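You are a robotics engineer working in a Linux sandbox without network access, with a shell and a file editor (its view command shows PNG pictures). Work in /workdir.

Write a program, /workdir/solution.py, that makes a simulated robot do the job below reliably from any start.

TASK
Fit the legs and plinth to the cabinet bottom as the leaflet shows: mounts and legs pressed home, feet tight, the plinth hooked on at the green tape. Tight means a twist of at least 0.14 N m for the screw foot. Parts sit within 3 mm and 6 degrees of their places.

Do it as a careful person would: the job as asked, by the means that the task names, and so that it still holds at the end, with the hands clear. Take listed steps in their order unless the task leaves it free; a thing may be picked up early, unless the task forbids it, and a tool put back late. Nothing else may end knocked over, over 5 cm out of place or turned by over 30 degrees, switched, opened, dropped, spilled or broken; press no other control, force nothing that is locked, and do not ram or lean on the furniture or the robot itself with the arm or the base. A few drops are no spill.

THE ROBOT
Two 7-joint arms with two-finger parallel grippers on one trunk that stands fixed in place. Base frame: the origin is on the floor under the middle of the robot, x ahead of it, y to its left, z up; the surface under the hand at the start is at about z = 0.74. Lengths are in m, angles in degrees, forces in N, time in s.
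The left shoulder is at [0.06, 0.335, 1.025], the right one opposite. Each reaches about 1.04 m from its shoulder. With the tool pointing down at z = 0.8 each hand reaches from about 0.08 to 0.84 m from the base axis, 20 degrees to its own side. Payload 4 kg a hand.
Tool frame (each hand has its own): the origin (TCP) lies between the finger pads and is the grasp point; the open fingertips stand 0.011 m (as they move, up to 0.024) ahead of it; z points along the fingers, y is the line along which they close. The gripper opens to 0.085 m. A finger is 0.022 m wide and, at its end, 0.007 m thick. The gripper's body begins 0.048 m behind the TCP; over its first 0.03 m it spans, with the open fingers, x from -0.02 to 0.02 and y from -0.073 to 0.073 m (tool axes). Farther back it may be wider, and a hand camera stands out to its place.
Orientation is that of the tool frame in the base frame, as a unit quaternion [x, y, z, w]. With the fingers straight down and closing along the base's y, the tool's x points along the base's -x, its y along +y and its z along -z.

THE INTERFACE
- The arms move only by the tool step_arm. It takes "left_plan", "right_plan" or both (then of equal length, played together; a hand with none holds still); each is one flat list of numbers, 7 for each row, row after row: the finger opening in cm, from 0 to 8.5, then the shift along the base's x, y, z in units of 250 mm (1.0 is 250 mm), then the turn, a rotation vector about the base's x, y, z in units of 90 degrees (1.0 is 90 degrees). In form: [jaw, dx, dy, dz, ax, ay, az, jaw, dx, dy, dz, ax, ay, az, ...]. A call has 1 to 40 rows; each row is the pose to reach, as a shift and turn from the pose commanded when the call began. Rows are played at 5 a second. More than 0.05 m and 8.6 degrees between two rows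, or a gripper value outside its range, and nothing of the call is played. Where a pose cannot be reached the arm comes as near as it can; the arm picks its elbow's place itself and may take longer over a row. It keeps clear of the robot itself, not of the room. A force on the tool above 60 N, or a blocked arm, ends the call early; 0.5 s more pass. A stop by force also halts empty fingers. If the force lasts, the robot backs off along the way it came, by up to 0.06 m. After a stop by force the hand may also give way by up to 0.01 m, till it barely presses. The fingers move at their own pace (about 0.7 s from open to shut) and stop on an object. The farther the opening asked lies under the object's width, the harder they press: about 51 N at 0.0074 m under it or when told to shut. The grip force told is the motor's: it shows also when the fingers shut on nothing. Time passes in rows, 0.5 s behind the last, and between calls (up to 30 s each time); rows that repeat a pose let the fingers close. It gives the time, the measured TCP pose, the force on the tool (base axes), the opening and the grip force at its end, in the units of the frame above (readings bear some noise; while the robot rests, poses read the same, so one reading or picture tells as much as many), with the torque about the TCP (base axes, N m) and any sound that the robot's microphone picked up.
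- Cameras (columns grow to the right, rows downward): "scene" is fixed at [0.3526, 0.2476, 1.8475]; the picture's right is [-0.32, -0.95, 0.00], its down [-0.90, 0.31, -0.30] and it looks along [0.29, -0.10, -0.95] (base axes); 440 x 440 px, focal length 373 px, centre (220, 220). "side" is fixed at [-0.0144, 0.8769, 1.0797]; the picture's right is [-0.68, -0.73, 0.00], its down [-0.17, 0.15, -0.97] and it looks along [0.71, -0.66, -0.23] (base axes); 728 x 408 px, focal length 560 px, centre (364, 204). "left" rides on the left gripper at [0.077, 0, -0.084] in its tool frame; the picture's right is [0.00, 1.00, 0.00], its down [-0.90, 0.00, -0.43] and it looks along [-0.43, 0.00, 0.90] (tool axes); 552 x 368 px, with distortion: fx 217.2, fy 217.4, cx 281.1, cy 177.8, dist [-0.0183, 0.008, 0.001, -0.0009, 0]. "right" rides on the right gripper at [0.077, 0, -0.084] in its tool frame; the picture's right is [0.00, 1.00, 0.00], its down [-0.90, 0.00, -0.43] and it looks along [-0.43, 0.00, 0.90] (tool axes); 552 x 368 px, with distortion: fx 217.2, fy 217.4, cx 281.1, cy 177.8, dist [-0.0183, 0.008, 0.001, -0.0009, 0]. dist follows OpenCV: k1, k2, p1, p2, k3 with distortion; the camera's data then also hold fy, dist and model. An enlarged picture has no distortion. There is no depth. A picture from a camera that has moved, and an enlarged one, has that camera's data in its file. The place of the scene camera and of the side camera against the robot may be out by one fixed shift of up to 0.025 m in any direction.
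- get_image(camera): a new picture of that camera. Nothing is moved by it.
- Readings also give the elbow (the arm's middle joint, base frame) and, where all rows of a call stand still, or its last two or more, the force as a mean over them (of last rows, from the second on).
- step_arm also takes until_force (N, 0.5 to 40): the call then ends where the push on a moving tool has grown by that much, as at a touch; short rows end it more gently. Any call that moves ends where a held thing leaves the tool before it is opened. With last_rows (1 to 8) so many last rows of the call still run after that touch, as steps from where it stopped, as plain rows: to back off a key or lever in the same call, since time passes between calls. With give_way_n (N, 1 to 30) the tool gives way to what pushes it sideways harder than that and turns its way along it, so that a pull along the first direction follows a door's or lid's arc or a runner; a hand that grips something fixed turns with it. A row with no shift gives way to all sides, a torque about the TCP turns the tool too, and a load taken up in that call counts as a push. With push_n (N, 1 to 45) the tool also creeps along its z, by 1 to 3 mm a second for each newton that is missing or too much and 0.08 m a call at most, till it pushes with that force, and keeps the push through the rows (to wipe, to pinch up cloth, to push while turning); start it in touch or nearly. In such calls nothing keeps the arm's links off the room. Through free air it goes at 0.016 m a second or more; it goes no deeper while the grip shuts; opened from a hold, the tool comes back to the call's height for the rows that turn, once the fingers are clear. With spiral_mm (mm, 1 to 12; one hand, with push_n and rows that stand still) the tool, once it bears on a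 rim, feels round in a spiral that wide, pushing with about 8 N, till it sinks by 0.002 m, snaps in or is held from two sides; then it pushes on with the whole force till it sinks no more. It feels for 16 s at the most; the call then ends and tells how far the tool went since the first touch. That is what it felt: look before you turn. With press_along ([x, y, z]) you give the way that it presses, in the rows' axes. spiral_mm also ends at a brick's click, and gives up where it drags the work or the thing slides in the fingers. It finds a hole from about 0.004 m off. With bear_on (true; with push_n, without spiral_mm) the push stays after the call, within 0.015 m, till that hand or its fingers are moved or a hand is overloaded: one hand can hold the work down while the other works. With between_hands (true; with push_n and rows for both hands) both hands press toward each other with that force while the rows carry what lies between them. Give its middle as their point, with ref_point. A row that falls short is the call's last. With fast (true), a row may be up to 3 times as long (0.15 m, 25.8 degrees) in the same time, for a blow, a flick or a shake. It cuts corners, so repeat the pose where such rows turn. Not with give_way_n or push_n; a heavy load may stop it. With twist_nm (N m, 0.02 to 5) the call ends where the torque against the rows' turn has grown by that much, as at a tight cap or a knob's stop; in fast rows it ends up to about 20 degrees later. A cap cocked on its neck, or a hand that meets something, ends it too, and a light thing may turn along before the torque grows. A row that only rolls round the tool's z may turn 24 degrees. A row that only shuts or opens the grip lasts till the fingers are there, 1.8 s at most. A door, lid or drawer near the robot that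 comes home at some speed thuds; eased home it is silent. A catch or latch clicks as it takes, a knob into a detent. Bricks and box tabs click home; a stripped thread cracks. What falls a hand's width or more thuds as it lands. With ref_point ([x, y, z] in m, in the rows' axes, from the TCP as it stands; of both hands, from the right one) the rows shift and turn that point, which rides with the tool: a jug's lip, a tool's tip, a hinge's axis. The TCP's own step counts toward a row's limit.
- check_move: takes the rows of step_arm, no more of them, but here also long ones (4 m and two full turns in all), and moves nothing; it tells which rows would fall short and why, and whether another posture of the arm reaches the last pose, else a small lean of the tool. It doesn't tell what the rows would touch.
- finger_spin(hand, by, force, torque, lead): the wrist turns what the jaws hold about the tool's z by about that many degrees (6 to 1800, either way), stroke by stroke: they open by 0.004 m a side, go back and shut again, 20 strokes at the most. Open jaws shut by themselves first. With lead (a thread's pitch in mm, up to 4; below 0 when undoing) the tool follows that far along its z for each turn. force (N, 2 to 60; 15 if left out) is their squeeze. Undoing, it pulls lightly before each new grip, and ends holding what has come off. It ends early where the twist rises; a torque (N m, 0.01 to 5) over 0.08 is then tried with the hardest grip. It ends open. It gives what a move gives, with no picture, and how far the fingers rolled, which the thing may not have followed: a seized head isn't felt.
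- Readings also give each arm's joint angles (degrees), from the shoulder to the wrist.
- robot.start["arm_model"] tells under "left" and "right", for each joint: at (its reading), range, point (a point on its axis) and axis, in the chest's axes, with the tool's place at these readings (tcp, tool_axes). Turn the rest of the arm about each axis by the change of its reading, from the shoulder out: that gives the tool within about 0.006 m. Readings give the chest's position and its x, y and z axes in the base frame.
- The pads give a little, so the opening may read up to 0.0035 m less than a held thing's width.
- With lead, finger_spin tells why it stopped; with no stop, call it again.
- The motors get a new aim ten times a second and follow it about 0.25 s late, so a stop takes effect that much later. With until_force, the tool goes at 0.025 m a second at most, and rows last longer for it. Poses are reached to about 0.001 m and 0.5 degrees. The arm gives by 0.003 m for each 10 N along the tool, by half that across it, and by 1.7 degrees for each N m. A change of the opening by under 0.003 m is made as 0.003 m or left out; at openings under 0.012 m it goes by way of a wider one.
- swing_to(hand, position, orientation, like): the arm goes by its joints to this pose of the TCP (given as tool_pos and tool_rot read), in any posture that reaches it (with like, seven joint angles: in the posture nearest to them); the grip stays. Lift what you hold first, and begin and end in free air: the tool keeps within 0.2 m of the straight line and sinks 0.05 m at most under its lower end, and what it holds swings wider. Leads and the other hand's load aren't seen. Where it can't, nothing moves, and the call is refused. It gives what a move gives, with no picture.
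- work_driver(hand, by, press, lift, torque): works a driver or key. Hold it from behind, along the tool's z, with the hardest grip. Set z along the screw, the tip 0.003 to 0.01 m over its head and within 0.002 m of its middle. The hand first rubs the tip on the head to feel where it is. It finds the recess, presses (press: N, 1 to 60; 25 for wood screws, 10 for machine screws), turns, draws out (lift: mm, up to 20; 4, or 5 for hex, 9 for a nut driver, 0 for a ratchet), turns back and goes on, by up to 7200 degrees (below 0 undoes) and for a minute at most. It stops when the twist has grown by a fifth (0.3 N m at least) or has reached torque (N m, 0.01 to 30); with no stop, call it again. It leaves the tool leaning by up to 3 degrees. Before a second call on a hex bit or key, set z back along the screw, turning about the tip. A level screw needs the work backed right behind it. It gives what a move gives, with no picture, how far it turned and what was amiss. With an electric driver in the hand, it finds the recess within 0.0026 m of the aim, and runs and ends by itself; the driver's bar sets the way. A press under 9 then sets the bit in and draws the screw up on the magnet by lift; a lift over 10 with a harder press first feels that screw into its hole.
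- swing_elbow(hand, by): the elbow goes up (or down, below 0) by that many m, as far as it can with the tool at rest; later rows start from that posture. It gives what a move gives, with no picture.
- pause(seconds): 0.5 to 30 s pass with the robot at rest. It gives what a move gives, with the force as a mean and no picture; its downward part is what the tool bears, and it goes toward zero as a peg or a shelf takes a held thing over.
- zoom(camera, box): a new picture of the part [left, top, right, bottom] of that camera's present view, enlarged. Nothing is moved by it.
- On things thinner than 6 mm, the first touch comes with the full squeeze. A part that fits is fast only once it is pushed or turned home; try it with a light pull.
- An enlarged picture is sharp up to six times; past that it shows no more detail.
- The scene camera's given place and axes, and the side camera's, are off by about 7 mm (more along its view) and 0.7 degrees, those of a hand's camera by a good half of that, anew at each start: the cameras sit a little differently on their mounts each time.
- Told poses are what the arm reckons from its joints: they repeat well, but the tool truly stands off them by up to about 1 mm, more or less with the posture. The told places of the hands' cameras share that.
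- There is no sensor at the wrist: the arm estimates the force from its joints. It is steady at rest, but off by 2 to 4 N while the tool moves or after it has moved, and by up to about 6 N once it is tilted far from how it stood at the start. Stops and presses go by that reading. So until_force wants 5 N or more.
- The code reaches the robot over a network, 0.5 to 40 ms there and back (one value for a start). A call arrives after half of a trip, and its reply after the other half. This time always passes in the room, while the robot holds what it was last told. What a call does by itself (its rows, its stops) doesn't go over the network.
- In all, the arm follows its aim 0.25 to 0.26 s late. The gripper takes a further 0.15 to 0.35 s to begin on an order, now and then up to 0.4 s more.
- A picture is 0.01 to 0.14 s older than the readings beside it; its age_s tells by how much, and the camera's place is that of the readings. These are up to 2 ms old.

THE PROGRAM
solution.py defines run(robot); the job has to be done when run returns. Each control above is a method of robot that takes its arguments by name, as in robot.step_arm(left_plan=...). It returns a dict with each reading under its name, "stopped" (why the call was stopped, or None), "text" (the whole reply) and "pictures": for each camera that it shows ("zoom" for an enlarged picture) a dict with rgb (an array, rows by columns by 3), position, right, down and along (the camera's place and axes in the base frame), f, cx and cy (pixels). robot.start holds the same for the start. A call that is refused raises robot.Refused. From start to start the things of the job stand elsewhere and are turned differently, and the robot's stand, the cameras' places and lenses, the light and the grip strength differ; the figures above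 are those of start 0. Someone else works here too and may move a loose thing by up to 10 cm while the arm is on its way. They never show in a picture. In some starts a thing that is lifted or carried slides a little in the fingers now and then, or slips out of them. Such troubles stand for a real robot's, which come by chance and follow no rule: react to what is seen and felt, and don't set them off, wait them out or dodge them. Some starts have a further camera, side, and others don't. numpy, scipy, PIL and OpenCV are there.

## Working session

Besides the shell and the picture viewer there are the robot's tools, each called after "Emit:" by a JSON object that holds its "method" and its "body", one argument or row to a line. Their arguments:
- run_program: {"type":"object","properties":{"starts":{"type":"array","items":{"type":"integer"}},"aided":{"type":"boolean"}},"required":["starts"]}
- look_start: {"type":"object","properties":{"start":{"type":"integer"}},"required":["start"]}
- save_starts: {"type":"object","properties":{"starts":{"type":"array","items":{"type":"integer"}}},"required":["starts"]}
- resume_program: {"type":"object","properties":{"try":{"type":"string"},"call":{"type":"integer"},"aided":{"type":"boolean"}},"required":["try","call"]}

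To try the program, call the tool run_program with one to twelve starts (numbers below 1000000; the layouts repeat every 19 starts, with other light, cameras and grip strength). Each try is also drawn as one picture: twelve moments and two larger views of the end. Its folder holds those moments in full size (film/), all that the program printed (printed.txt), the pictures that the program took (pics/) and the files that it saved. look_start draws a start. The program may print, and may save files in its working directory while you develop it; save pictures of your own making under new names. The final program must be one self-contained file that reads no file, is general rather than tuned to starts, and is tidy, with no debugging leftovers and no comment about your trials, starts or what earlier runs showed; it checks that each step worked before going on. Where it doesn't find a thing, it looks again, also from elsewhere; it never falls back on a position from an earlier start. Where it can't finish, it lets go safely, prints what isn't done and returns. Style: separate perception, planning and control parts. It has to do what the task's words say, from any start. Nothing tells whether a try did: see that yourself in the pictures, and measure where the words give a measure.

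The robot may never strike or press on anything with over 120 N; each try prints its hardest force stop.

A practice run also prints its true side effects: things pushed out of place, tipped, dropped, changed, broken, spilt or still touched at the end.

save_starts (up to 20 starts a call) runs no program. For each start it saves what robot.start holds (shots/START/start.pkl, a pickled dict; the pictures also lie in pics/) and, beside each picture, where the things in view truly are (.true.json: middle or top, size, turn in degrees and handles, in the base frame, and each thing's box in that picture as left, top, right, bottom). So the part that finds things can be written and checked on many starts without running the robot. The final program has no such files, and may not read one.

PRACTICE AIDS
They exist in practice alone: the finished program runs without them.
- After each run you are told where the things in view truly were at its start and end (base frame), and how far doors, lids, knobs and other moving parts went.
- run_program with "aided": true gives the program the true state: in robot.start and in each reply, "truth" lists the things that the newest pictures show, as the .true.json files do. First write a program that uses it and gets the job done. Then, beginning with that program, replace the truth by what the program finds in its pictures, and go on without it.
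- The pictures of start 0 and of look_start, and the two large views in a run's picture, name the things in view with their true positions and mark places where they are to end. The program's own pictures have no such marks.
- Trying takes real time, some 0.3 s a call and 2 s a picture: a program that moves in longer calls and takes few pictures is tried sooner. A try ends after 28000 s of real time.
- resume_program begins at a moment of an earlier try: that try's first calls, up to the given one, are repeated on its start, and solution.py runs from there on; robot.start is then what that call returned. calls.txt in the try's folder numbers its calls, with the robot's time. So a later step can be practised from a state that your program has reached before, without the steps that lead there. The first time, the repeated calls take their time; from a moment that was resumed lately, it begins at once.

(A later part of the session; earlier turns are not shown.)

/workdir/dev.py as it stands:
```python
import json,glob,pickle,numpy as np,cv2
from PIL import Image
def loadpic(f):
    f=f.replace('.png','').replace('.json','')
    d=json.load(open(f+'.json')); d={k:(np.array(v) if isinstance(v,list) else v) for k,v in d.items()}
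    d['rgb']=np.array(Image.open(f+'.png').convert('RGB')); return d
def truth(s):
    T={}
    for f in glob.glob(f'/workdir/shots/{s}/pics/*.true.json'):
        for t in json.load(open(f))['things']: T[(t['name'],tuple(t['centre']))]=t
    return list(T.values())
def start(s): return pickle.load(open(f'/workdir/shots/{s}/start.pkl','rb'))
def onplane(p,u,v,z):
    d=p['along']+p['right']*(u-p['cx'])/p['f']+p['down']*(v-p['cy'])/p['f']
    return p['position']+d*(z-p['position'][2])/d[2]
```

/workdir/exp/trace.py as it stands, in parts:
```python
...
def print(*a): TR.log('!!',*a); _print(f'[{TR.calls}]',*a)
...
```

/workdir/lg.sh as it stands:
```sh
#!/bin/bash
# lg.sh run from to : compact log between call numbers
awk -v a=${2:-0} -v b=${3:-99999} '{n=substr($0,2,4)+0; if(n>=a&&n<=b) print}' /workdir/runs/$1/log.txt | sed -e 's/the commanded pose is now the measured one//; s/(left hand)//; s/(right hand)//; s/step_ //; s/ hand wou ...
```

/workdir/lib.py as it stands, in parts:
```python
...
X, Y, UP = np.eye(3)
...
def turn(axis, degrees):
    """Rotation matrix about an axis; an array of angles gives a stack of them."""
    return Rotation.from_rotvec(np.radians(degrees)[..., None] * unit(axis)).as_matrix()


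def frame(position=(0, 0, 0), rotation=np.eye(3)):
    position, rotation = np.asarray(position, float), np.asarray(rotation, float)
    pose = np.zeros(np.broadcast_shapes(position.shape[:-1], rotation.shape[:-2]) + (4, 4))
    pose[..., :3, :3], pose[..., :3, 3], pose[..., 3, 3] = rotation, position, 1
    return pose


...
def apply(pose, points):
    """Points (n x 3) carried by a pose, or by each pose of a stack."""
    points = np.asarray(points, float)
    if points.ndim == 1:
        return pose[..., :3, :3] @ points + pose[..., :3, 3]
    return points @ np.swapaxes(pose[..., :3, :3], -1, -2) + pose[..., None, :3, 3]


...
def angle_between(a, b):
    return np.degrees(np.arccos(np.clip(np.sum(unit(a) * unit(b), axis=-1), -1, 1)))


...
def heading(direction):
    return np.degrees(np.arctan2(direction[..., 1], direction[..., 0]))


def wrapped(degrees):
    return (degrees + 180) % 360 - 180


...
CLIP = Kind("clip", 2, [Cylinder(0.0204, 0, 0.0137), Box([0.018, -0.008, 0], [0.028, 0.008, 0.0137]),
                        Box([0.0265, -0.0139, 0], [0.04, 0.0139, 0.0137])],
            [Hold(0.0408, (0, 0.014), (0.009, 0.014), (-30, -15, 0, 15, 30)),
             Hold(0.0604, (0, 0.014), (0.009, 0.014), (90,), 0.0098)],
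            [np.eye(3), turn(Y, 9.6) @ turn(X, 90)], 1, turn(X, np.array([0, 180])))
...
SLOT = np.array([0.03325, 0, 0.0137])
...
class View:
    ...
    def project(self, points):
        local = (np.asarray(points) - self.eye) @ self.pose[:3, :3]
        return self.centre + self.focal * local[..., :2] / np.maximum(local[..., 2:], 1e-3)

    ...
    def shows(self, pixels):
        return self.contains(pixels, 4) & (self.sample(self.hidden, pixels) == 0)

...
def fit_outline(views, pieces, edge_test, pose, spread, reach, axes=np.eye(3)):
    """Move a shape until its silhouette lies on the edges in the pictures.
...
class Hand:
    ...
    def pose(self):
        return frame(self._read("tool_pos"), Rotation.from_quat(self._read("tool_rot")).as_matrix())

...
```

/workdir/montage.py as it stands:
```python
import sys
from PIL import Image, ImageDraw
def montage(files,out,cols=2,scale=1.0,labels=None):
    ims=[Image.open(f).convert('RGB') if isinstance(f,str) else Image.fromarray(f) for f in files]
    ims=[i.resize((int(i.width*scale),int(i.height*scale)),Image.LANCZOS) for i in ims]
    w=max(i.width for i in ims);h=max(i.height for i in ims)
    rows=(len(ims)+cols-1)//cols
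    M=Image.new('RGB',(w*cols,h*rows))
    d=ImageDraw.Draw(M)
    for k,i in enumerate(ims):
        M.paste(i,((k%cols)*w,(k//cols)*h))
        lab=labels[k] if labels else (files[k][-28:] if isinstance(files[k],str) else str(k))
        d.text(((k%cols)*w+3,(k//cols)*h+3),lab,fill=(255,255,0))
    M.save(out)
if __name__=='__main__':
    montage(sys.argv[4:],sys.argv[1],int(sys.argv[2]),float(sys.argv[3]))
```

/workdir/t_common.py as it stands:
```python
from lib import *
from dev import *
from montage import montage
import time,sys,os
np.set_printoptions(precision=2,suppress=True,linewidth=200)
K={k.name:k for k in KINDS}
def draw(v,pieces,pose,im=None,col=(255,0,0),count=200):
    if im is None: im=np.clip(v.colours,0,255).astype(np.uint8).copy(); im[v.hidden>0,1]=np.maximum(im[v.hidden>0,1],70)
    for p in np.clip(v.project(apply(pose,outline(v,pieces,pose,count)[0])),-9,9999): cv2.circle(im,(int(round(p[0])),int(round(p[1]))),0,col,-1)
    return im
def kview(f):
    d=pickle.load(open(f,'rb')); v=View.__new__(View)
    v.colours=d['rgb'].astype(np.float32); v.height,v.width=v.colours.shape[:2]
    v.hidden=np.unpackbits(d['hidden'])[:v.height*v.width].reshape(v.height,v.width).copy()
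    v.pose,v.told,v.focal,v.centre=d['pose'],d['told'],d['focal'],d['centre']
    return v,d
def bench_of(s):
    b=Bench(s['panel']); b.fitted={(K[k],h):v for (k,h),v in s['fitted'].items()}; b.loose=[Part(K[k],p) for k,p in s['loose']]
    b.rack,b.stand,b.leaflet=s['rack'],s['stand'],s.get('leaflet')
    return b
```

```bash
cd /workdir && W=200 ./lg.sh 026_start69 340 440 | grep -v "twisted\|check:" | cut -c1-190; for s in 48 72; do grep -n "seated\|!!\|=== plinth" runs/026_start$s/log.txt | cut -c1-170; done
```

```text
[ 344 502.4] held leg shift [ 0.5 0.4 -0.3] turn [-0. 0. -0.1] err [0.2 0.9 0.1] tilt 90.4/90 yaw -179.9/74.0 | before err [-0.3 1.3 -0.1] tilt 90.3/90 yaw -179.9/74.0
[ 348 508.8] plan leg [657.9 213.8 774.1] L cost 1.0 lean 45 w 0.032 final True cpu 0.3
[ 352 512.4] refind leg sup 1.15 moved [ 2.1 3.8 -0.4] err [ 1.1 -0.4 -0.3] tilt 90.0/90 yaw -179.7/90.0
[ 360 524.0] held leg shift [ 0.1 -0.2 -0.1] turn [ 0. 0. -0.] err [-0.1 -0.6 -0.6] tilt 0.2/0 yaw -58.4/92.0 | before err [-0. -0.8 -0.6] tilt 0.2/0 yaw -64.3/92.0
[ 361 524.0] sight 2 True [0.8 1.1 0. ] panel err [0.8 1.9 0.1] yaw -0.86/-1.0
[ 364 530.1] l {'push_n': 45} [577.6 319.2 830.6] F [-9.9, 2.2, 44.6] M [-0.42, 0.4, 0.39] w 0.0315 | | heard: snap 
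[ 368 535.3] === clip 1 attempt 0
[ 376 542.3] survey panel err [0. 0.8 0.1] yaw -0.86/-1.0 loose p c c f f f f missing [0, 0, 0, 0, 0] leaflet True rack True
[ 376 542.3] plan clip [ 662.9 -157.8 746.9] R cost 1.8 lean 45 w 0.0408 final True cpu 0.1
[ 381 551.6] refind clip sup 1.17 moved [-0.6 -0.9 -0.4] err [ 0.6 -0.8 -0.6] tilt 0.0/0 yaw 174.9/175.0
[ 388 562.5] held clip shift [ 0.2 -0.4 -1. ] turn [-0. 0. 1.2] err [-0.4 -0.3 0.7] tilt 0.9/0 yaw -91.8/-92.0 | before err [ 0.2 0.2 -0.2] tilt 0.1/0 yaw -90.9/-92.0
[ 389 562.5] sight 1 True [-0.3 -1.3 -0. ] panel err [-0.3 -0.4 0.1] yaw -0.86/-1.0
[ 391 567.3] r {'until_force': 7} [739.5 -13.3 885.8] F [0.7, -2.3, 2.4] M [0.21, 0.06, 0.26] w 0.0403 | in row 11 : the force on the tool changed by as much as was asked; the commanded pose
[ 392 589.0] r {'push_n': 10, 'spiral_mm': 3} [739.8 -13.1 810.2] F [2.7, -0.4, 7.5] M [0.15, 0.05, 0.08] w 0.0403 | | the right tool went since the first touch: [0.0001, 0.0, -0.0001] 
[ 399 597.5] sight 1 True [ 1.7 -0.1 -0. ] panel err [ 0.4 -0.6 0.1] yaw -0.86/-1.0
[ 400 597.5] seated clip off [0. 0. 0.3] turn -0.2 err [ 0.9 -0.6 0.3] tilt 0.0/0 yaw -91.0/-91.0
[ 400 597.5] === clip 0 attempt 0
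[ 408 604.5] survey panel err [0.3 0.6 0.1] yaw -0.84/-1.0 loose p c f f f f missing [0, 0, 0, 0, 0] leaflet True rack True
[ 408 604.5] plan clip [456.8 -17.4 746.9] L cost 1.6 lean 45 w 0.0604 final True cpu 0.1
[ 413 615.8] refind clip sup 1.20 moved [ 0.6 -1.3 0.8] err [ 1.2 -0.6 0.7] tilt 0.0/0 yaw -54.2/-55.0
[ 420 624.8] held clip shift [-0.3 -0.2 -0.2] turn [ 0. -0. -0.] err [ 1.3 -0.2 1.2] tilt 0.3/0 yaw -90.9/-92.0 | before err [1.2 0.1 0.9] tilt 0.3/0 yaw -90.9/-92.0
[ 421 624.8] sight 0 True [ 1.1 -0.6 0. ] panel err [1.3 0. 0.1] yaw -0.84/-1.0
[ 423 628.0] l {'until_force': 7} [566.8 -11.2 902.9] F [-2.4, -1.3, 0.9] M [0.1, -0.3, 0.27] w 0.0601 | in row 5 : the force on the tool changed by as much as was asked; the commanded pose 
[ 424 638.4] l {'push_n': 10, 'spiral_mm': 3} [566.4 -10.5 823.5] F [-2.7, -2.6, 4.0] M [0.18, -0.14, 0.48] w 0.0601 | | the left tool went since the first touch: [-0.0002, 0.0007, -0.0616] 
[ 436 661.0] sight 0 True [-1.4 -0.2 -0. ] panel err [-0. -0.2 0.1] yaw -0.84/-1.0
[ 437 661.0] seated clip off [0. 0. 0.1] turn -0.3 err [-0.5 0.3 0. ] tilt 0.0/0 yaw -91.1/-91.0
[ 437 661.0] === foot 1 attempt 0
94:[ 378  539.8]  seated clip off [0.  0.  0.2] turn -1.7 err [-0.1 -1.  -0.3] tilt 0.0/0 yaw -90.7/-90.0
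103:[ 415  607.8]  seated clip off [0.  0.  0.1] turn 0.5 err [ 0.1 -0.1 -0.4] tilt 0.0/0 yaw -88.5/-88.0
193:[ 813 1371.2] === plinth 0 attempt 0
196:[ 827 1387.7]  seated clip None
198:[ 832 1391.8]  seated clip None
200:[ 838 1397.9]  seated clip off [0. 0. 0.] turn -6.2 err [-1.2 -0.1 -0.5] tilt 0.0/0 yaw -96.0/-96.0
203:[ 853 1417.7]  seated clip None
205:[ 858 1421.9]  seated clip None
207:[ 864 1428.0]  seated clip off [0. 0. 0.] turn -0.8 err [-0.4 -0.9 -0.5] tilt 0.0/0 yaw -90.6/-91.0
209:[ 869 1432.2]  seated clip None
211:[ 874 1436.3]  seated clip None
213:[ 880 1444.7]  seated clip None
214:[ 880 1444.7] !! Trouble: the clip is not seen on its place.
215:[ 882 1448.2] === plinth 0 attempt 1
218:[ 896 1469.1]  seated clip off [0.  0.  0.3] turn 9.9 err [-0.6  0.9 -0.2] tilt 0.0/0 yaw -79.8/-80.0
221:[ 910 1488.3]  seated clip None
223:[ 915 1492.5]  seated clip None
225:[ 921 1499.0]  seated clip off [0.  0.  0.3] turn 0.9 err [ 0.5  0.  -0.2] tilt 0.0/0 yaw -88.9/-89.0
227:[ 926 1503.2]  seated clip None
229:[ 932 1510.4]  seated clip None
231:[ 938 1516.8]  seated clip off [0. 0. 0.] turn -0.8 err [-0.7 -1.3 -0.5] tilt 0.0/0 yaw -90.6/-91.0
238:[ 965 1549.4]  seated plinth off [ 0.4 -0.8  0. ] turn -0.2 err [-0.2 -0.   0.2] tilt 0.0/0 yaw -90.0/-90.0
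89:[ 362  532.3]  seated clip off [0.  0.  0.5] turn -0.6 err [ 0.4 -0.7  0.5] tilt 0.0/0 yaw -88.9/-89.0
97:[ 394  585.5]  seated clip off [0.  0.  0.3] turn -0.0 err [-0.6  0.5  0.3] tilt 0.0/0 yaw -88.4/-88.0
194:[ 782 1329.9] === plinth 0 attempt 0
197:[ 796 1343.7]  seated clip off [0.  0.  0.4] turn -0.2 err [0.2 0.3 0.3] tilt 0.0/0 yaw -89.3/-89.0
199:[ 802 1349.6]  seated clip None
201:[ 807 1352.5]  seated clip None
203:[ 812 1356.6]  seated clip None
204:[ 812 1356.6] !! Trouble: the clip is not seen on its place.
205:[ 814 1360.1] === plinth 0 attempt 1
208:[ 828 1373.8]  seated clip off [0.  0.  0.4] turn -0.2 err [-0.1 -0.1  0.4] tilt 0.0/0 yaw -89.2/-89.0
210:[ 834 1379.7]  seated clip None
212:[ 839 1382.6]  seated clip None
214:[ 844 1386.7]  seated clip None
215:[ 844 1386.7] !! Trouble: the clip is not seen on its place.
216:[ 846 1390.4] === plinth 0 attempt 2
219:[ 860 1404.7]  seated clip off [0.  0.  0.4] turn -0.2 err [-0.2  0.2  0.4] tilt 0.0/0 yaw -89.3/-89.0
221:[ 866 1411.3]  seated clip None
223:[ 871 1414.2]  seated clip off [0.  0.  0.4] turn 6.3 err [-0.4  1.5  0.3] tilt 0.0/0 yaw -82.8/-83.0
226:[ 885 1429.7]  seated clip None
228:[ 890 1432.6]  seated clip None
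230:[ 895 1436.7]  seated clip None
231:[ 895 1436.7] !! Trouble: the clip is not seen on its place.
232:[ 897 1440.4] === plinth 0 attempt 3
235:[ 911 1454.2]  seated clip off [0.  0.  0.2] turn -0.0 err [-1.2  0.   0.2] tilt 0.0/0 yaw -89.0/-89.0
237:[ 917 1460.0]  seated clip None
239:[ 922 1462.9]  seated clip off [0.  0.  0.5] turn 0.6 err [0.3 0.9 0.5] tilt 0.0/0 yaw -88.4/-88.0
247:[ 949 1495.9]  seated plinth off [ 0.  -0.4  0.1] turn 0.2 err [-0.1 -0.9  0.8] tilt 0.0/0 yaw -88.8/-89.0
```

```bash
cd /workdir && for r in 018 021 022 023 025 026; do echo $r $(cat runs/${r}_start*/log.txt 2>/dev/null | grep -c "seated clip None") $(cat runs/${r}_start*/log.txt 2>/dev/null| grep -c "seated clip off"); done; cat > t_seat.py <<'E'
from t_common import *
import glob
def true_clip(d,seat):
    T=[t for t in d['truth'] if t['name']=='plinth clip']
    if not T: return None
    t=min(T,key=lambda t:np.linalg.norm(np.array(t['centre'])-seat[:3,3]))
    return t if np.linalg.norm(np.array(t['centre'])-seat[:3,3])<.03 else None
for f in sorted(sum([glob.glob(f'runs/{a}/k*_seated.pkl') for a in sys.argv[1:]],[])):
    v,d=kview(f)
    if d['kind']!='clip': continue
    seat=d['believed']; t=true_clip(d,seat)
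    starts, spread = frame(rotation=turn(UP, np.arange(0, 360, 20))), [0.001, 0.001, 0.001, 0, 0, 10]
    fits=[fit_outline([v], CLIP.pieces, blue_edge, seat @ s, spread, 0.008) for s in starts]
    b=max(fits,key=lambda f:f.support)
    print(f[5:-11],f'sup {b.support:.2f} seen {b.seen:.2f} yaw {heading(b.pose[:3,0]):.1f}/{t and t["yaw"]} slot',v.shows(v.project(apply(b.pose,[SLOT]))).all(), 'elev %.0f'%(90-angle_between(v.eye-seat[:3,3],UP)),'az %.0f'%wrapped(heading(v.eye-seat[:3,3])-heading(seat[:3,0])))
E
OMP_NUM_THREADS=1 python3 t_seat.py 026_start69 026_start48 026_start72; sed -n '/^def plan_looks/,/^def /p' src/45_planner.py
```

```text
018 12 58
021 0 1
022 0 1
023 5 56
025 0 19
026 40 48
026_start48/k0378 sup 0.95 seen 0.63 yaw -90.7/-90.0 slot True elev 85 az 27
026_start48/k0415 sup 0.94 seen 0.64 yaw -88.5/-88.0 slot True elev 84 az 27
026_start48/k0827 sup 1.00 seen 0.25 yaw -96.5/-96.0 slot False elev 85 az 26
026_start48/k0832 sup 0.96 seen 0.29 yaw 72.4/-96.0 slot False elev 58 az -10
026_start48/k0838 sup 0.96 seen 0.57 yaw -96.0/-96.0 slot True elev 66 az -96
026_start48/k0853 sup 1.00 seen 0.24 yaw -91.0/-91.0 slot False elev 85 az 27
026_start48/k0858 sup 1.00 seen 0.27 yaw 88.6/-91.0 slot False elev 58 az -10
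026_start48/k0864 sup 0.96 seen 0.57 yaw -90.6/-91.0 slot True elev 66 az -96
026_start48/k0869 sup 1.00 seen 0.25 yaw -79.8/-80.0 slot True elev 85 az 30
026_start48/k0874 sup 1.00 seen 0.30 yaw 95.0/-80.0 slot False elev 59 az 6
026_start48/k0880 sup 0.97 seen 0.43 yaw -79.4/-80.0 slot False elev 68 az -119
026_start48/k0896 sup 1.00 seen 0.27 yaw -79.8/-80.0 slot True elev 85 az 29
026_start48/k0910 sup 1.00 seen 0.24 yaw -89.4/-89.0 slot True elev 85 az 29
026_start48/k0915 sup 1.00 seen 0.29 yaw 90.1/-89.0 slot False elev 59 az 6
026_start48/k0921 sup 0.93 seen 0.46 yaw -88.9/-89.0 slot True elev 68 az -119
026_start48/k0926 sup 1.00 seen 0.24 yaw -90.9/-91.0 slot False elev 85 az 29
026_start48/k0932 sup 0.96 seen 0.28 yaw 88.6/-91.0 slot False elev 59 az -9
026_start48/k0938 sup 0.96 seen 0.58 yaw -90.6/-91.0 slot True elev 66 az -97
026_start69/k0400 sup 0.89 seen 0.65 yaw -91.0/-91.0 slot True elev 84 az 11
026_start69/k0437 sup 0.95 seen 0.61 yaw -91.1/-91.0 slot True elev 85 az -6
026_start69/k0885 sup 1.00 seen 0.26 yaw -102.4/-102.0 slot True elev 84 az 16
026_start69/k0890 sup 1.00 seen 0.24 yaw -55.0/-55.0 slot True elev 84 az 11
026_start69/k0895 sup 0.96 seen 0.29 yaw 118.8/-55.0 slot False elev 58 az 34
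026_start69/k0901 sup 0.95 seen 0.41 yaw -54.9/-55.0 slot False elev 65 az -104
026_start69/k0918 sup 1.00 seen 0.26 yaw -102.4/-102.0 slot True elev 84 az 16
026_start69/k0923 sup 1.00 seen 0.24 yaw -54.9/-55.0 slot False elev 84 az 10
026_start69/k0928 sup 0.96 seen 0.27 yaw 117.4/-55.0 slot False elev 58 az 33
026_start69/k0934 sup 0.95 seen 0.43 yaw -54.9/-55.0 slot False elev 65 az -104
026_start69/k0951 sup 1.00 seen 0.26 yaw -102.4/-102.0 slot True elev 84 az 15
026_start69/k0956 sup 1.00 seen 0.24 yaw -54.9/-55.0 slot True elev 84 az 11
026_start69/k0961 sup 0.96 seen 0.27 yaw 118.2/-55.0 slot False elev 58 az 33
026_start69/k0967 sup 0.92 seen 0.28 yaw -21.3/-55.0 slot False elev 65 az -104
026_start69/k0984 sup 1.00 seen 0.26 yaw -102.4/-102.0 slot True elev 84 az 15
026_start69/k0989 sup 1.00 seen 0.24 yaw -55.0/-55.0 slot True elev 84 az 9
026_start69/k0994 sup 0.96 seen 0.29 yaw 118.3/-55.0 slot False elev 58 az 33
026_start69/k1000 sup 0.92 seen 0.40 yaw -54.9/-55.0 slot False elev 65 az -104
026_start69/k1017 sup 1.00 seen 0.26 yaw -102.5/-102.0 slot True elev 84 az 15
026_start69/k1022 sup 1.00 seen 0.25 yaw -55.0/-55.0 slot True elev 84 az 14
026_start69/k1027 sup 1.00 seen 0.29 yaw 118.5/-55.0 slot False elev 59 az 33
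026_start69/k1033 sup 0.96 seen 0.26 yaw -22.2/-55.0 slot False elev 65 az -104
026_start69/k1050 sup 1.00 seen 0.28 yaw -102.3/-102.0 slot True elev 84 az 14
026_start69/k1055 sup 1.00 seen 0.24 yaw -55.0/-55.0 slot True elev 84 az 9
026_start69/k1060 sup 0.96 seen 0.29 yaw 118.8/-55.0 slot False elev 59 az 33
026_start69/k1066 sup 0.95 seen 0.42 yaw -54.9/-55.0 slot False elev 65 az -104
026_start72/k0362 sup 0.97 seen 0.65 yaw -88.9/-89.0 slot True elev 83 az 21
026_start72/k0394 sup 0.97 seen 0.57 yaw -88.4/-88.0 slot True elev 86 az -11
026_start72/k0796 sup 1.00 seen 0.31 yaw -89.3/-89.0 slot True elev 83 az 21
026_start72/k0802 sup 1.00 seen 0.24 yaw -82.7/-83.0 slot False elev 86 az -12
026_start72/k0807 sup 0.95 seen 0.62 yaw -82.6/-83.0 slot False elev 59 az 23
026_start72/k0812 sup 1.00 seen 0.26 yaw -69.3/-83.0 slot False elev 65 az -169
026_start72/k0828 sup 1.00 seen 0.31 yaw -89.2/-89.0 slot True elev 83 az 21
026_start72/k0834 sup 1.00 seen 0.24 yaw -82.5/-83.0 slot False elev 85 az -13
026_start72/k0839 sup 0.96 seen 0.29 yaw 112.1/-83.0 slot False elev 59 az 23
026_start72/k0844 sup 1.00 seen 0.26 yaw -68.9/-83.0 slot False elev 65 az -169
026_start72/k0860 sup 1.00 seen 0.31 yaw -89.3/-89.0 slot True elev 83 az 23
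026_start72/k0866 sup 1.00 seen 0.24 yaw -82.7/-83.0 slot True elev 85 az -11
026_start72/k0871 sup 0.95 seen 0.62 yaw -82.8/-83.0 slot True elev 59 az 23
026_start72/k0885 sup 1.00 seen 0.23 yaw -88.5/-88.0 slot False elev 86 az -11
026_start72/k0890 sup 0.96 seen 0.30 yaw 112.2/-88.0 slot False elev 59 az 23
026_start72/k0895 sup 0.92 seen 0.26 yaw -90.0/-88.0 slot False elev 65 az -170
026_start72/k0911 sup 1.00 seen 0.29 yaw -89.0/-89.0 slot True elev 83 az 21
026_start72/k0917 sup 1.00 seen 0.24 yaw -88.5/-88.0 slot True elev 86 az -16
026_start72/k0922 sup 0.96 seen 0.63 yaw -88.4/-88.0 slot True elev 59 az 23
def plan_looks(bench, arms, point, distance, across=UP * 0):
    """(arm, tool pose) for looks at a point from clearly different sides, the best first.

    Rays are kept steep and, if a direction across is given, square to it.
    """
    rotations = np.array([leaning(azimuth, lean, roll) for azimuth in range(-120, 121, 20)
                          for lean in (0, 15, 30, 45, 60) for roll in (0, 90, 180, 270)])
    tools = camera_on(point, rotations, distance, 0.15)
    rays = unit(point - apply(tools, CAMERA_IN_TOOL[:3, 3]))
    cost = (angle_between(rays, -UP) / 50) ** 2 + 5 * (rays @ across) ** 2
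    cost[clearance(tools, hand_spheres(0.085), bench.things() + bench.surfaces()) < 0.025] = np.inf
    costs = np.array([reaching(arm, tools, 0.02, cost) + 0.5 * abs(point[1] - arm.shoulder[1]) for arm in arms])
    while np.isfinite(costs.min()):
        arm, index = np.unravel_index(costs.argmin(), costs.shape)
        yield arm, tools[index]
        costs[:, angle_between(rays, rays[index]) < 28] = np.inf


def plan_calibration(bench, arm):
```

```bash
cd /workdir && python3 - <<'E'
import pickle,glob
for f in sorted(glob.glob('runs/026_start69/k*.pkl')):
    n=int(f.split('/k')[1][:4])
    if 430<n<900:
        d=pickle.load(open(f,'rb'))
        if 'truth' in d: print(f[-20:],[(t['name'][:8],t['centre'],t['yaw']) for t in d['truth'] if 'clip' in t['name'] or 'panel' in t['name']])
E
sed -n '1,200p' src/20_camera.py | sed -n '1,95p'
```

```text
rt69/k0436_sight.pkl [('cabinet ', [0.658, 0.153, 0.749], -91.0), ('plinth c', [0.571, -0.011, 0.793], -91.0), ('plinth c', [0.74, -0.013, 0.793], -91.0)]
t69/k0437_seated.pkl [('cabinet ', [0.658, 0.153, 0.749], -91.0), ('plinth c', [0.571, -0.011, 0.793], -91.0), ('plinth c', [0.74, -0.013, 0.793], -91.0)]
t69/k0451_refind.pkl [('cabinet ', [0.658, 0.153, 0.749], -91.0), ('plinth c', [0.571, -0.011, 0.793], -91.0), ('plinth c', [0.74, -0.013, 0.793], -91.0)]
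art69/k0458_held.pkl [('cabinet ', [0.658, 0.153, 0.749], -91.0), ('plinth c', [0.571, -0.011, 0.793], -91.0), ('plinth c', [0.74, -0.013, 0.793], -91.0)]
rt69/k0459_sight.pkl [('cabinet ', [0.658, 0.153, 0.749], -91.0), ('plinth c', [0.571, -0.011, 0.793], -91.0), ('plinth c', [0.74, -0.013, 0.793], -91.0)]
rt69/k0471_sight.pkl [('cabinet ', [0.658, 0.153, 0.749], -91.0), ('plinth c', [0.571, -0.01, 0.793], -91.0), ('plinth c', [0.74, -0.013, 0.793], -91.0)]
t69/k0564_refind.pkl [('cabinet ', [0.658, 0.153, 0.749], -91.0), ('plinth c', [0.569, -0.01, 0.793], -92.0), ('plinth c', [0.738, -0.014, 0.793], -92.0)]
art69/k0572_held.pkl [('cabinet ', [0.658, 0.153, 0.749], -91.0), ('plinth c', [0.569, -0.01, 0.793], -92.0), ('plinth c', [0.738, -0.014, 0.793], -92.0)]
rt69/k0573_sight.pkl [('cabinet ', [0.658, 0.153, 0.749], -91.0), ('plinth c', [0.569, -0.01, 0.793], -92.0), ('plinth c', [0.738, -0.014, 0.793], -92.0)]
rt69/k0581_sight.pkl [('cabinet ', [0.658, 0.153, 0.749], -91.0), ('plinth c', [0.569, -0.01, 0.793], -92.0), ('plinth c', [0.738, -0.014, 0.793], -92.0)]
t69/k0680_survey.pkl [('cabinet ', [0.658, 0.153, 0.749], -92.0), ('plinth c', [0.569, -0.01, 0.793], -92.0), ('plinth c', [0.738, -0.014, 0.793], -92.0)]
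t69/k0685_refind.pkl [('cabinet ', [0.658, 0.153, 0.749], -92.0), ('plinth c', [0.569, -0.01, 0.793], -92.0), ('plinth c', [0.738, -0.014, 0.793], -92.0)]
art69/k0693_held.pkl [('cabinet ', [0.658, 0.153, 0.749], -92.0), ('plinth c', [0.569, -0.01, 0.793], -92.0), ('plinth c', [0.738, -0.014, 0.793], -92.0)]
rt69/k0694_sight.pkl [('cabinet ', [0.658, 0.153, 0.749], -92.0), ('plinth c', [0.569, -0.01, 0.793], -92.0), ('plinth c', [0.738, -0.014, 0.793], -92.0)]
rt69/k0706_sight.pkl [('cabinet ', [0.658, 0.153, 0.749], -92.0), ('plinth c', [0.569, -0.01, 0.793], -92.0), ('plinth c', [0.738, -0.014, 0.793], -92.0)]
t69/k0786_refind.pkl [('cabinet ', [0.658, 0.153, 0.749], -92.0), ('plinth c', [0.569, -0.009, 0.793], -92.0), ('plinth c', [0.738, -0.014, 0.793], -92.0)]
art69/k0794_held.pkl [('cabinet ', [0.658, 0.153, 0.749], -92.0), ('plinth c', [0.569, -0.009, 0.793], -92.0), ('plinth c', [0.738, -0.014, 0.793], -92.0)]
rt69/k0795_sight.pkl [('cabinet ', [0.658, 0.153, 0.749], -92.0), ('plinth c', [0.569, -0.009, 0.793], -92.0), ('plinth c', [0.738, -0.014, 0.793], -92.0)]
rt69/k0807_sight.pkl [('cabinet ', [0.658, 0.153, 0.749], -92.0), ('plinth c', [0.569, -0.009, 0.793], -92.0), ('plinth c', [0.738, -0.014, 0.793], -92.0)]
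rt69/k0884_sight.pkl [('cabinet ', [0.632, 0.141, 0.749], -101.0), ('plinth c', [0.523, -0.002, 0.793], -55.0), ('plinth c', [0.682, -0.037, 0.793], -102.0)]
t69/k0885_seated.pkl [('cabinet ', [0.632, 0.141, 0.749], -101.0), ('plinth c', [0.523, -0.002, 0.793], -55.0), ('plinth c', [0.682, -0.037, 0.793], -102.0)]
rt69/k0889_sight.pkl [('cabinet ', [0.632, 0.141, 0.749], -101.0), ('plinth c', [0.523, -0.002, 0.793], -55.0), ('plinth c', [0.682, -0.037, 0.793], -102.0)]
t69/k0890_seated.pkl [('cabinet ', [0.632, 0.141, 0.749], -101.0), ('plinth c', [0.523, -0.002, 0.793], -55.0), ('plinth c', [0.682, -0.037, 0.793], -102.0)]
rt69/k0894_sight.pkl [('cabinet ', [0.632, 0.141, 0.749], -101.0), ('plinth c', [0.523, -0.002, 0.793], -55.0), ('plinth c', [0.682, -0.037, 0.793], -102.0)]
t69/k0895_seated.pkl [('cabinet ', [0.632, 0.141, 0.749], -101.0), ('plinth c', [0.523, -0.002, 0.793], -55.0), ('plinth c', [0.682, -0.037, 0.793], -102.0)]
# ======================================================================================
# Perception
# ======================================================================================

CAMERA_IN_TOOL = frame([0.0771, 0, -0.0843], turn(Y, -25.5) @ turn(UP, 90))
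WOOD, WHITE = np.array([150, 123, 90]), 227


def camera_pose(picture):
    axes = np.column_stack([picture["right"], picture["down"], picture["along"]])
    return frame(picture["position"], Rotation.from_matrix(axes).as_matrix())


def balanced(rgb, balance):
    """Colours after the gains for red, green and blue, with overexposed channels filled in."""
    colours, clipped = np.asarray(rgb, np.float32) * np.float32(balance), np.asarray(rgb) > 250
    brightest = np.maximum(colours.max(axis=2), np.float32(WHITE) * clipped.all(axis=2))
    return np.where(clipped, brightest[..., None], colours)


class View:
    """One undistorted picture together with the pose of the camera that took it, as told and as corrected."""

    def __init__(self, picture, told, correction=np.eye(4)):
        self.colours = cv2.GaussianBlur(np.asarray(picture["rgb"], np.float32), (0, 0), 0.7)
        self.height, self.width = self.colours.shape[:2]
        self.hidden = np.zeros((self.height, self.width), np.uint8)
        self.told, self.pose = told, told @ correction
        self.focal = float(picture["f"])
        self.centre = np.array([picture["cx"], picture["cy"]]) - 0.5

    @property
    def eye(self):
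        return self.pose[:3, 3]

    def project(self, points):
        local = (np.asarray(points) - self.eye) @ self.pose[:3, :3]
        return self.centre + self.focal * local[..., :2] / np.maximum(local[..., 2:], 1e-3)

    def on_level(self, pixels, z):
        """Where the rays through the pixels meet the level plane at height z."""
        flat = (np.asarray(pixels, float) - self.centre) / self.focal
        rays = np.concatenate([flat, np.ones_like(flat[..., :1])], axis=-1) @ self.pose[:3, :3].T
        return self.eye + rays * (z - self.eye[2]) / np.minimum(rays[..., 2:], -1e-3)

    def pixels_per_metre(self, point):
        return self.focal / max((point - self.eye) @ self.pose[:3, 2], 1e-3)

    def scale_on(self, z):
        """Pixels per metre in the picture's middle, for things at height z."""
        return self.pixels_per_metre(self.on_level([self.width / 2, self.height / 2], z))

    def over(self, level):
        """Mask of the pixels that show a level rectangle."""
        pixels = np.dstack(np.meshgrid(np.arange(0, self.width, 2), np.arange(0, self.height, 2)))
        inside = level.holds(self.on_level(pixels, level.height))
        return cv2.resize(inside.astype(np.uint8), (self.width, self.height), interpolation=cv2.INTER_NEAREST)

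    def contains(self, pixels, border=0):
        return np.all((pixels >= border) & (pixels <= np.array([self.width, self.height]) - 1 - border), axis=-1)

    def cover(self, pieces, pose):
        """Mask of the pixels that convex pieces at a pose cover."""
        mask = np.zeros_like(self.hidden)
        for points in (apply(pose, vertices) for vertices in pieces):
            points = points[(points - self.eye) @ self.pose[:3, 2] > 0.02]
            if len(points) > 2:
                pixels = np.clip(self.project(points), -20000, 20000)
                cv2.fillConvexPoly(mask, np.round(pixels[hull_of(pixels)] * 8).astype(np.int32), 1, shift=3)
        return mask

    def hide(self, pieces, pose, border=0.0015):
        """Rule out the pixels that these pieces cover, with a border (metres) round them."""
        size = 2 * int(min(border * self.pixels_per_metre(pose[:3, 3]), 15) + 3) + 1
        self.hidden |= cv2.dilate(self.cover(pieces, pose), cv2.getStructuringElement(cv2.MORPH_ELLIPSE, (size, size)))

    def shows(self, pixels):
        return self.contains(pixels, 4) & (self.sample(self.hidden, pixels) == 0)

    def sample(self, image, pixels):
        flat = pixels.reshape(-1, pixels.shape[-2], 2).astype(np.float32)
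        values = cv2.remap(image, flat[..., 0], flat[..., 1], cv2.INTER_LINEAR, borderMode=cv2.BORDER_REPLICATE)
        return values.reshape(pixels.shape[:-1] + image.shape[2:])


def hole_pixels(view, z):
    """Middles of the dark round spots of a hole's size that lie in a white surface at height z."""
    blue = np.ascontiguousarray(view.colours[..., 2])
    nearest = view.focal / max(view.eye[2] - z, 0.05)
    window = np.ones((int(2 * HOLE_RADIUS * nearest * 1.6) | 1,) * 2, np.uint8)
    ground = cv2.morphologyEx(blue, cv2.MORPH_CLOSE, window)
    count, labels, stats, _ = cv2.connectedComponentsWithStats((blue < 0.68 * ground).astype(np.uint8))
    found = []
    for label in np.nonzero(stats[:, 4] >= 10)[0]:
        left, top, wide, high, area = stats[label]
```

```bash
cd /workdir && W=200 ./lg.sh 026_start69 807 872 | grep "twisted"; grep -h -B4 "FIRM" runs/026_*/log.txt | grep "twisted" | cut -c1-100 | grep -B1 FIRM | grep -v '^--'; sed -n '862,871p' <(awk '{print}' runs/026_start69/calls.txt) | cut -c1-200
```

```text
[ 846 1466.4] twisted 100.0 of 120 False true 100 total 1054 z 0.88 
[ 850 1473.3] twisted 11.9 of 20 True true 12 total 1066 z 0.88 
[ 854 1479.5] twisted 9.6 of 8 True true 9 total 1075 z 0.88 
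[ 858 1484.2] twisted 1.5 of 0 True true 2 total 1077 z 0.88 
[ 862 1488.8] twisted 1.1 of 0 True true 1 total 1078 z 0.88 
[ 866 1493.8] twisted 2.5 of 0 True true 2 total 1080 z 0.88 
[ 870 1498.4] twisted 0.4 of 0 True true -1 total 1079 z 0.88 
862 1488.8 s step_arm
863 1490.8 s step_arm
864 1491.9 s step_arm
865 1493.0 s step_arm
866 1493.8 s step_arm
867 1495.6 s step_arm
868 1496.5 s step_arm
869 1497.6 s step_arm
870 1498.4 s step_arm
871 1500.1 s step_arm
```

```bash
cd /workdir && for s in 69 49 68; do echo S$s; grep "twisted\|=== foot\|survey" runs/026_start$s/log.txt | awk '/=== foot/{f=1} f' | sed -e 's/ *twisted//; s/survey panel err.*yaw/yaw/; s/loose.*//; s/ z 0.*//' | cut -c14- | tr '\n' '|' | sed 's/===/\n/g' | cut -c1-620; echo; done; awk '$1>=840 && $1<=872' runs/026_start69/joints.txt | cut -c1-230
```

```text
S69
 
 foot 1 attempt 0| yaw -0.84/-1.0 | 64.0 of 960 True true 64 total 185| 20.2 of 776 True true 20 total 325| 46.0 of 756 True true 47 total 372| 15.6 of 110 True true 16 total 988| 18.9 of 94 True true 19 total 1007| 60.1 of 75 True true 60 total 1067| 5.2 of 15 True true 6 total 1073| 0.7 of 10 True true 1 total 1074| 5.8 of 9 True true 6 total 1080| 0.9 of 3 True true -0 total 1080| 0.4 of 3 True true -0 total 1080| 0.3 of 2 True true 1 total 1081| 
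 foot 3 attempt 0| yaw -1.35/-1.0 | 38.0 of 960 True true 38 total 158| 16.6 of 802 True true 17 total 295| 51.4 of 786 True true 51 total 346| 57.9 of 615 True true 58 total 524| 15.6 of 557 True true 16 total 540| 18.3 of 541 True true 18 total 558| 17.1 of 523 True true 17 total 575| 57.4 of 506 True true 57 total 632| 65.7 of 329 True true 66 total 818| 75.1 of 143 True true 75 total 1013| 54.4 of 68 True true 55 total 1068| 4.5 of 13 True true 4 total 1072| 2.0 of 9 True true 3 total 1075| 3.1 of 7 True true 3 total 1078| 2.5 of 4 True true 2 total 1080| 0.2 of 1 True true 0 total 1080| 0.3 of 1 True true -0
 foot 0 attempt 0| yaw -1.38/-2.0 | 100.2 of 119 False true 100 total 1062| 4.9 of 19 True true 5 total 1067| 2.3 of 14 True true 2 total 1069| 3.2 of 11 True true 3 total 1072| 8.6 of 8 True true 8 total 1080| 0.6 of 0 True true 0 total 1080| 0.5 of 0 True true 1 total 1081| 0.4 of 0 True true -0 total 1081| 
 foot 2 attempt 0| yaw -1.66/-2.0 | 100.0 of 120 False true 100 total 1054| 11.9 of 20 True true 12 total 1066| 9.6 of 8 True true 9 total 1075| 1.5 of 0 True true 2 total 1077| 1.1 of 0 True true 1 total 1078| 2.5 of 0 True true 2 total 1080| 0.4 of 0 True true -1 total 1079| yaw -11.24/-11.0 | yaw -11.25/-11.0 | yaw -11.25/-11.0 | yaw -11.25/-11.0 | yaw -11.25/-11.0 | yaw -11.25/-11.0 | yaw -11.25/-11.0 |

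S49
 
 foot 1 attempt 0| yaw -2.25/-2.0 | 5.9 of 118 True true 6 total 968| 99.5 of 112 False true 99 total 1067| 4.7 of 13 True true 5 total 1072| 6.2 of 8 True true 6 total 1078| 1.6 of 2 True true 2 total 1080| 0.6 of 0 True true -0 total 1080| 0.5 of 0 True true 0 total 1080| 
 foot 3 attempt 0| yaw -2.48/-2.0 | 100.3 of 120 False true 101 total 1056| 9.3 of 20 True true 9 total 1065| 14.5 of 11 True true 14 total 1079| 0.3 of 0 True true 1 total 1080| 0.2 of 0 True true 0 total 1080| 0.2 of 0 True true -0 total 1080| 
 foot 0 attempt 0| yaw -5.47/-5.0 | 99.9 of 120 False true 101 total 1061| 10.2 of 20 True true 10 total 1071| 5.6 of 10 True true 6 total 1077| 1.7 of 4 True true 2 total 1079| 1.7 of 3 True true 1 total 1080| 0.2 of 1 True true 0 total 1080| 
 foot 2 attempt 0| yaw -5.51/-6.0 | 18.3 of 720 True true 18 total 379| 85.5 of 100 True true 86 total 1066| 13.2 of 15 True true 13 total 1079| 1.5 of 2 True true 1 total 1080| 0.7 of 0 True true 1 total 1081| 0.5 of 0 True true -1 total 1080| yaw -6.12/-6.0 |

S68
 
 foot 1 attempt 0| yaw -2.04/-2.0 | 107.5 of 480 True true 108 total 709| 85.9 of 132 True true 86 total 1036| 27.5 of 46 True true 27 total 1063| 5.4 of 18 True true 6 total 1069| 11.6 of 13 True true 10 total 1079| 0.4 of 1 True true 1 total 1080| 0.3 of 1 True true -0 total 1080| 0.5 of 1 True true -0 total 1080| 
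 foot 3 attempt 0| yaw -2.42/-2.0 | 36.7 of 960 True true 37 total 157| 32.6 of 203 True true 33 total 911| 23.6 of 50 True true 24 total 1055| 18.2 of 27 True true 18 total 1073| 6.9 of 9 True true 7 total 1080| 0.3 of 2 True true -0 total 1080| 0.2 of 1 True true 0 total 1080| 0.3 of 1 True true -0 total 1080| 
 foot 0 attempt 0| yaw -4.48/-4.0 | 44.5 of 481 True true 44 total 643| 76.5 of 77 True true 76 total 1080| 0.4 of 0 True true 0 total 1080| 0.3 of 0 True true 0 total 1080| 0.1 of 0 True true 0 total 1080| 
 foot 2 attempt 0| yaw -4.63/-5.0 | 100.5 of 120 False true 100 total 1061| 19.7 of 20 True true 19 total 1080| 0.2 of 0 True true 0 total 1080| 0.1 of 0 True true -0 total 1080| 0.6 of 0 True true -0 total 1080| yaw -4.88/-5.0 |

840 1444.3 step_arm l 1 [580.2 309.1 900.4] [0.96, -0.279, 0.0, -0.001] [-16.5, 40.4, -32.7, 82.8, 23.2, 63.6, 12.0] 0.0729 [0.3, 0.3, -0.2] [0.02, -0.18, 0.1] left joints allow a turn about the tool's z of: [190.0, -250.0]
841 1448.0 step_arm l 16 [577.8 313.7 897.4] [0.719, 0.695, 0.002, 0.002] [1.1, 35.8, -0.9, 84.8, 0.6, 59.2, -90.2] 0.0729 [0.6, -0.4, -1.2] [0.01, -0.02, -0.11] left joints allow a turn about the tool's z of: [310.0, -130.0]
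842 1448.7 step_arm l 1 [578.6 310.9 899.3] [0.72, 0.694, -0.001, -0.001] [1.4, 36.1, -0.9, 83.8, 0.6, 60.4, -90.4] 0.0729 [0.4, -1.4, -1.6] [0.21, -0.12, -0.06] left joints allow a turn about the tool's z of: [310.0, -130.0]
843 1450.6 step_arm l 1 [578.2 310.8 899.5] [0.72, 0.694, -0.001, -0.001] [1.4, 36.0, -0.9, 83.9, 0.6, 60.3, -90.4] 0.0556 [0.0, -1.1, -1.5] [0.16, -0.15, 0.01] left joints allow a turn about the tool's z of: [310.0, -130.0]
844 1461.9 step_arm l 40 [579.  310.4 898.6] [0.994, -0.105, 0.0, -0.001] [-13.9, 39.2, -27.5, 83.4, 19.4, 62.2, -5.3] 0.0556 [-1.7, -4.5, 3.0] [0.31, -0.11, 0.01] left joints allow a turn about the tool's z of: [210.0, -230.0]
845 1463.0 step_arm l 1 [579.  311.4 897.4] [0.994, -0.105, 0.0, -0.001] [-14.0, 39.2, -27.5, 83.5, 19.4, 62.0, -5.2] 0.0725 [-0.8, -0.9, -1.0] [0.19, -0.27, 0.07] left joints allow a turn about the tool's z of: [210.0, -230.0]
846 1466.4 step_arm l 14 [578.6 311.4 898.8] [0.719, 0.695, 0.0, 0.001] [1.1, 35.9, -1.3, 84.2, 0.8, 59.8, -90.6] 0.0725 [-1.3, 0.2, -1.9] [-0.17, -0.28, 0.03] left joints allow a turn about the tool's z of: [310.0, -130.0]
847 1468.2 step_arm l 1 [578.6 311.3 898.3] [0.722, 0.692, 0.001, -0.001] [1.2, 36.0, -1.4, 84.1, 1.0, 59.9, -90.3] 0.0552 [-3.8, 0.6, -1.4] [-0.13, -0.3, -0.04] left joints allow a turn about the tool's z of: [310.0, -130.0]
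848 1470.9 step_arm l 13 [578.4 311.1 898.3] [0.79, 0.613, 0.001, -0.001] [-0.6, 36.1, -4.2, 84.0, 2.9, 59.9, -79.9] 0.0552 [-2.5, 2.2, -0.8] [-0.31, -0.33, -0.08] left joints allow a turn about the tool's z of: [300.0, -140.0] st
849 1472.2 step_arm l 1 [578.4 311.1 898.2] [0.79, 0.613, 0.001, -0.001] [-0.6, 36.1, -4.2, 84.0, 2.9, 59.9, -79.9] 0.0725 [-1.4, 2.2, -1.0] [-0.31, -0.29, -0.02] left joints allow a turn about the tool's z of: [300.0, -140.0]
850 1473.3 step_arm l 2 [578.8 310.9 898. ] [0.72, 0.693, -0.001, 0.001] [1.3, 36.0, -0.9, 84.1, 0.5, 59.9, -90.1] 0.0725 [0.5, 0.8, -1.5] [-0.1, -0.06, 0.09] left joints allow a turn about the tool's z of: [310.0, -130.0]
851 1475.1 step_arm l 1 [578.3 311.1 898.4] [0.72, 0.693, -0.001, 0.0] [1.3, 36.0, -0.9, 84.0, 0.5, 60.1, -90.1] 0.0556 [-2.2, 1.3, -1.0] [-0.15, 0.05, 0.02] left joints allow a turn about the tool's z of: [310.0, -130.0]
852 1477.1 step_arm l 8 [578.4 311.  898.3] [0.776, 0.631, -0.001, 0.0] [0.0, 36.1, -3.1, 84.0, 2.0, 60.1, -81.7] 0.0556 [-0.8, 0.6, -1.6] [-0.15, -0.1, -0.01] left joints allow a turn about the tool's z of: [300.0, -140.0] stoppe
853 1478.6 step_arm l 1 [578.4 311.  898.3] [0.773, 0.634, -0.001, 0.0] [0.1, 36.1, -3.0, 84.0, 1.9, 60.0, -82.2] 0.0725 [0.4, 0.3, -1.7] [-0.07, -0.21, 0.09] left joints allow a turn about the tool's z of: [300.0, -140.0]
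854 1479.5 step_arm l 2 [578.8 311.6 897.8] [0.721, 0.693, -0.001, 0.0] [1.5, 36.1, -0.5, 84.0, 0.2, 60.0, -89.7] 0.0725 [-0.1, 0.0, -1.5] [-0.08, -0.04, 0.06] left joints allow a turn about the tool's z of: [310.0, -130.0]
855 1481.3 step_arm l 1 [578.4 311.6 898.5] [0.721, 0.693, -0.001, 0.0] [1.5, 36.0, -0.5, 84.0, 0.2, 60.1, -89.7] 0.0552 [-2.2, -0.5, -0.2] [0.09, -0.01, -0.05] left joints allow a turn about the tool's z of: [310.0, -130.0]
856 1482.3 step_arm l 5 [578.3 311.5 898.5] [0.73, 0.683, -0.001, 0.001] [1.3, 36.0, -0.8, 84.1, 0.4, 60.0, -88.4] 0.0552 [0.4, 0.9, -1.8] [-0.09, 0.04, -0.13] left joints allow a turn about the tool's z of: [310.0, -130.0] stoppe
857 1483.4 step_arm l 1 [578.3 311.5 898.5] [0.727, 0.686, -0.001, 0.001] [1.4, 36.0, -0.7, 84.1, 0.3, 60.0, -88.8] 0.0725 [1.3, 0.8, -2.4] [-0.2, 0.13, 0.0] left joints allow a turn about the tool's z of: [310.0, -130.0]
858 1484.2 step_arm l 1 [579.3 311.7 898.3] [0.721, 0.693, -0.001, 0.0] [1.6, 36.1, -0.4, 83.9, 0.1, 60.1, -89.6] 0.0725 [-0.2, 0.0, -1.2] [0.03, -0.19, 0.05] left joints allow a turn about the tool's z of: [310.0, -130.0]
859 1486.0 step_arm l 1 [578.8 311.9 898.8] [0.721, 0.693, -0.002, -0.001] [1.6, 36.1, -0.4, 83.7, 0.1, 60.4, -89.7] 0.0556 [-3.3, 0.3, 1.6] [-0.1, -0.19, -0.08] left joints allow a turn about the tool's z of: [310.0, -130.0]
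860 1486.9 step_arm l 5 [578.5 311.7 898.8] [0.727, 0.686, -0.001, -0.001] [1.6, 36.0, -0.5, 84.0, 0.3, 60.1, -88.8] 0.0556 [-1.4, 0.0, -3.1] [0.1, -0.33, -0.18] left joints allow a turn about the tool's z of: [310.0, -130.0] stop
861 1488.1 step_arm l 1 [578.4 311.7 898.8] [0.724, 0.69, -0.001, -0.001] [1.6, 36.0, -0.4, 84.0, 0.2, 60.1, -89.2] 0.0725 [-0.8, -0.8, -3.2] [0.08, -0.29, 0.0] left joints allow a turn about the tool's z of: [310.0, -130.0]
862 1488.8 step_arm l 1 [578.3 311.6 897.8] [0.721, 0.693, -0.001, -0.001] [1.7, 36.0, -0.2, 84.1, 0.1, 60.0, -89.6] 0.0725 [-1.0, -1.5, -2.4] [0.14, -0.33, 0.0] left joints allow a turn about the tool's z of: [310.0, -130.0]
863 1490.8 step_arm l 1 [578.5 311.6 898.7] [0.721, 0.693, 0.001, 0.001] [1.7, 35.8, -0.2, 84.4, 0.1, 59.6, -89.6] 0.0556 [-1.6, -0.6, 0.8] [0.09, -0.33, 0.04] left joints allow a turn about the tool's z of: [310.0, -130.0]
864 1491.9 step_arm l 5 [578.5 311.6 898.7] [0.736, 0.677, 0.001, 0.001] [1.4, 35.8, -0.7, 84.4, 0.5, 59.6, -87.5] 0.0556 [-1.0, -0.3, -0.6] [0.12, -0.2, 0.11] left joints allow a turn about the tool's z of: [310.0, -130.0] stoppe
865 1493.0 step_arm l 1 [578.4 311.6 898.6] [0.736, 0.677, 0.001, 0.001] [1.4, 35.8, -0.7, 84.4, 0.4, 59.6, -87.5] 0.0725 [-0.7, -0.5, -1.2] [0.11, -0.18, -0.04] left joints allow a turn about the tool's z of: [310.0, -130.0]
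866 1493.8 step_arm l 1 [579.2 311.  898. ] [0.721, 0.693, 0.001, 0.001] [1.9, 35.9, 0.0, 84.3, 0.0, 59.6, -89.7] 0.0725 [-0.2, 0.4, -0.6] [-0.04, -0.05, 0.0] left joints allow a turn about the tool's z of: [310.0, -130.0]
867 1495.6 step_arm l 1 [578.8 310.8 898.8] [0.721, 0.693, 0.0, 0.0] [1.9, 35.9, 0.0, 84.1, 0.0, 59.9, -89.7] 0.0556 [-2.6, 0.6, 1.6] [-0.09, -0.08, 0.07] left joints allow a turn about the tool's z of: [310.0, -130.0]
868 1496.5 step_arm l 5 [579.3 311.3 898.8] [0.722, 0.692, 0.002, 0.002] [1.9, 35.7, 0.0, 84.4, 0.0, 59.5, -89.3] 0.0556 [2.4, 1.1, -2.4] [0.03, 0.01, 0.08] left joints allow a turn about the tool's z of: [310.0, -130.0] stopped i
869 1497.6 step_arm l 1 [578.1 311.3 898.6] [0.722, 0.691, 0.002, 0.002] [1.9, 35.6, 0.0, 84.7, 0.0, 59.4, -89.3] 0.0729 [0.8, 0.1, -2.3] [-0.02, -0.16, -0.05] left joints allow a turn about the tool's z of: [310.0, -130.0]
870 1498.4 step_arm l 1 [579.2 310.3 897.5] [0.719, 0.695, -0.001, -0.001] [2.1, 36.2, 0.2, 83.9, -0.2, 60.2, -89.9] 0.0729 [0.9, -1.3, -2.2] [0.11, -0.07, 0.02] left joints allow a turn about the tool's z of: [310.0, -130.0]
871 1500.1 step_arm l 6 [579.5 310.5 967.9] [0.719, 0.695, -0.001, -0.001] [2.4, 32.1, 0.7, 77.2, -0.4, 70.8, -89.6] 0.0729 [-0.4, -0.7, -0.5] [0.07, -0.31, -0.06] left joints allow a turn about the tool's z of: [310.0, -130.0]
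```

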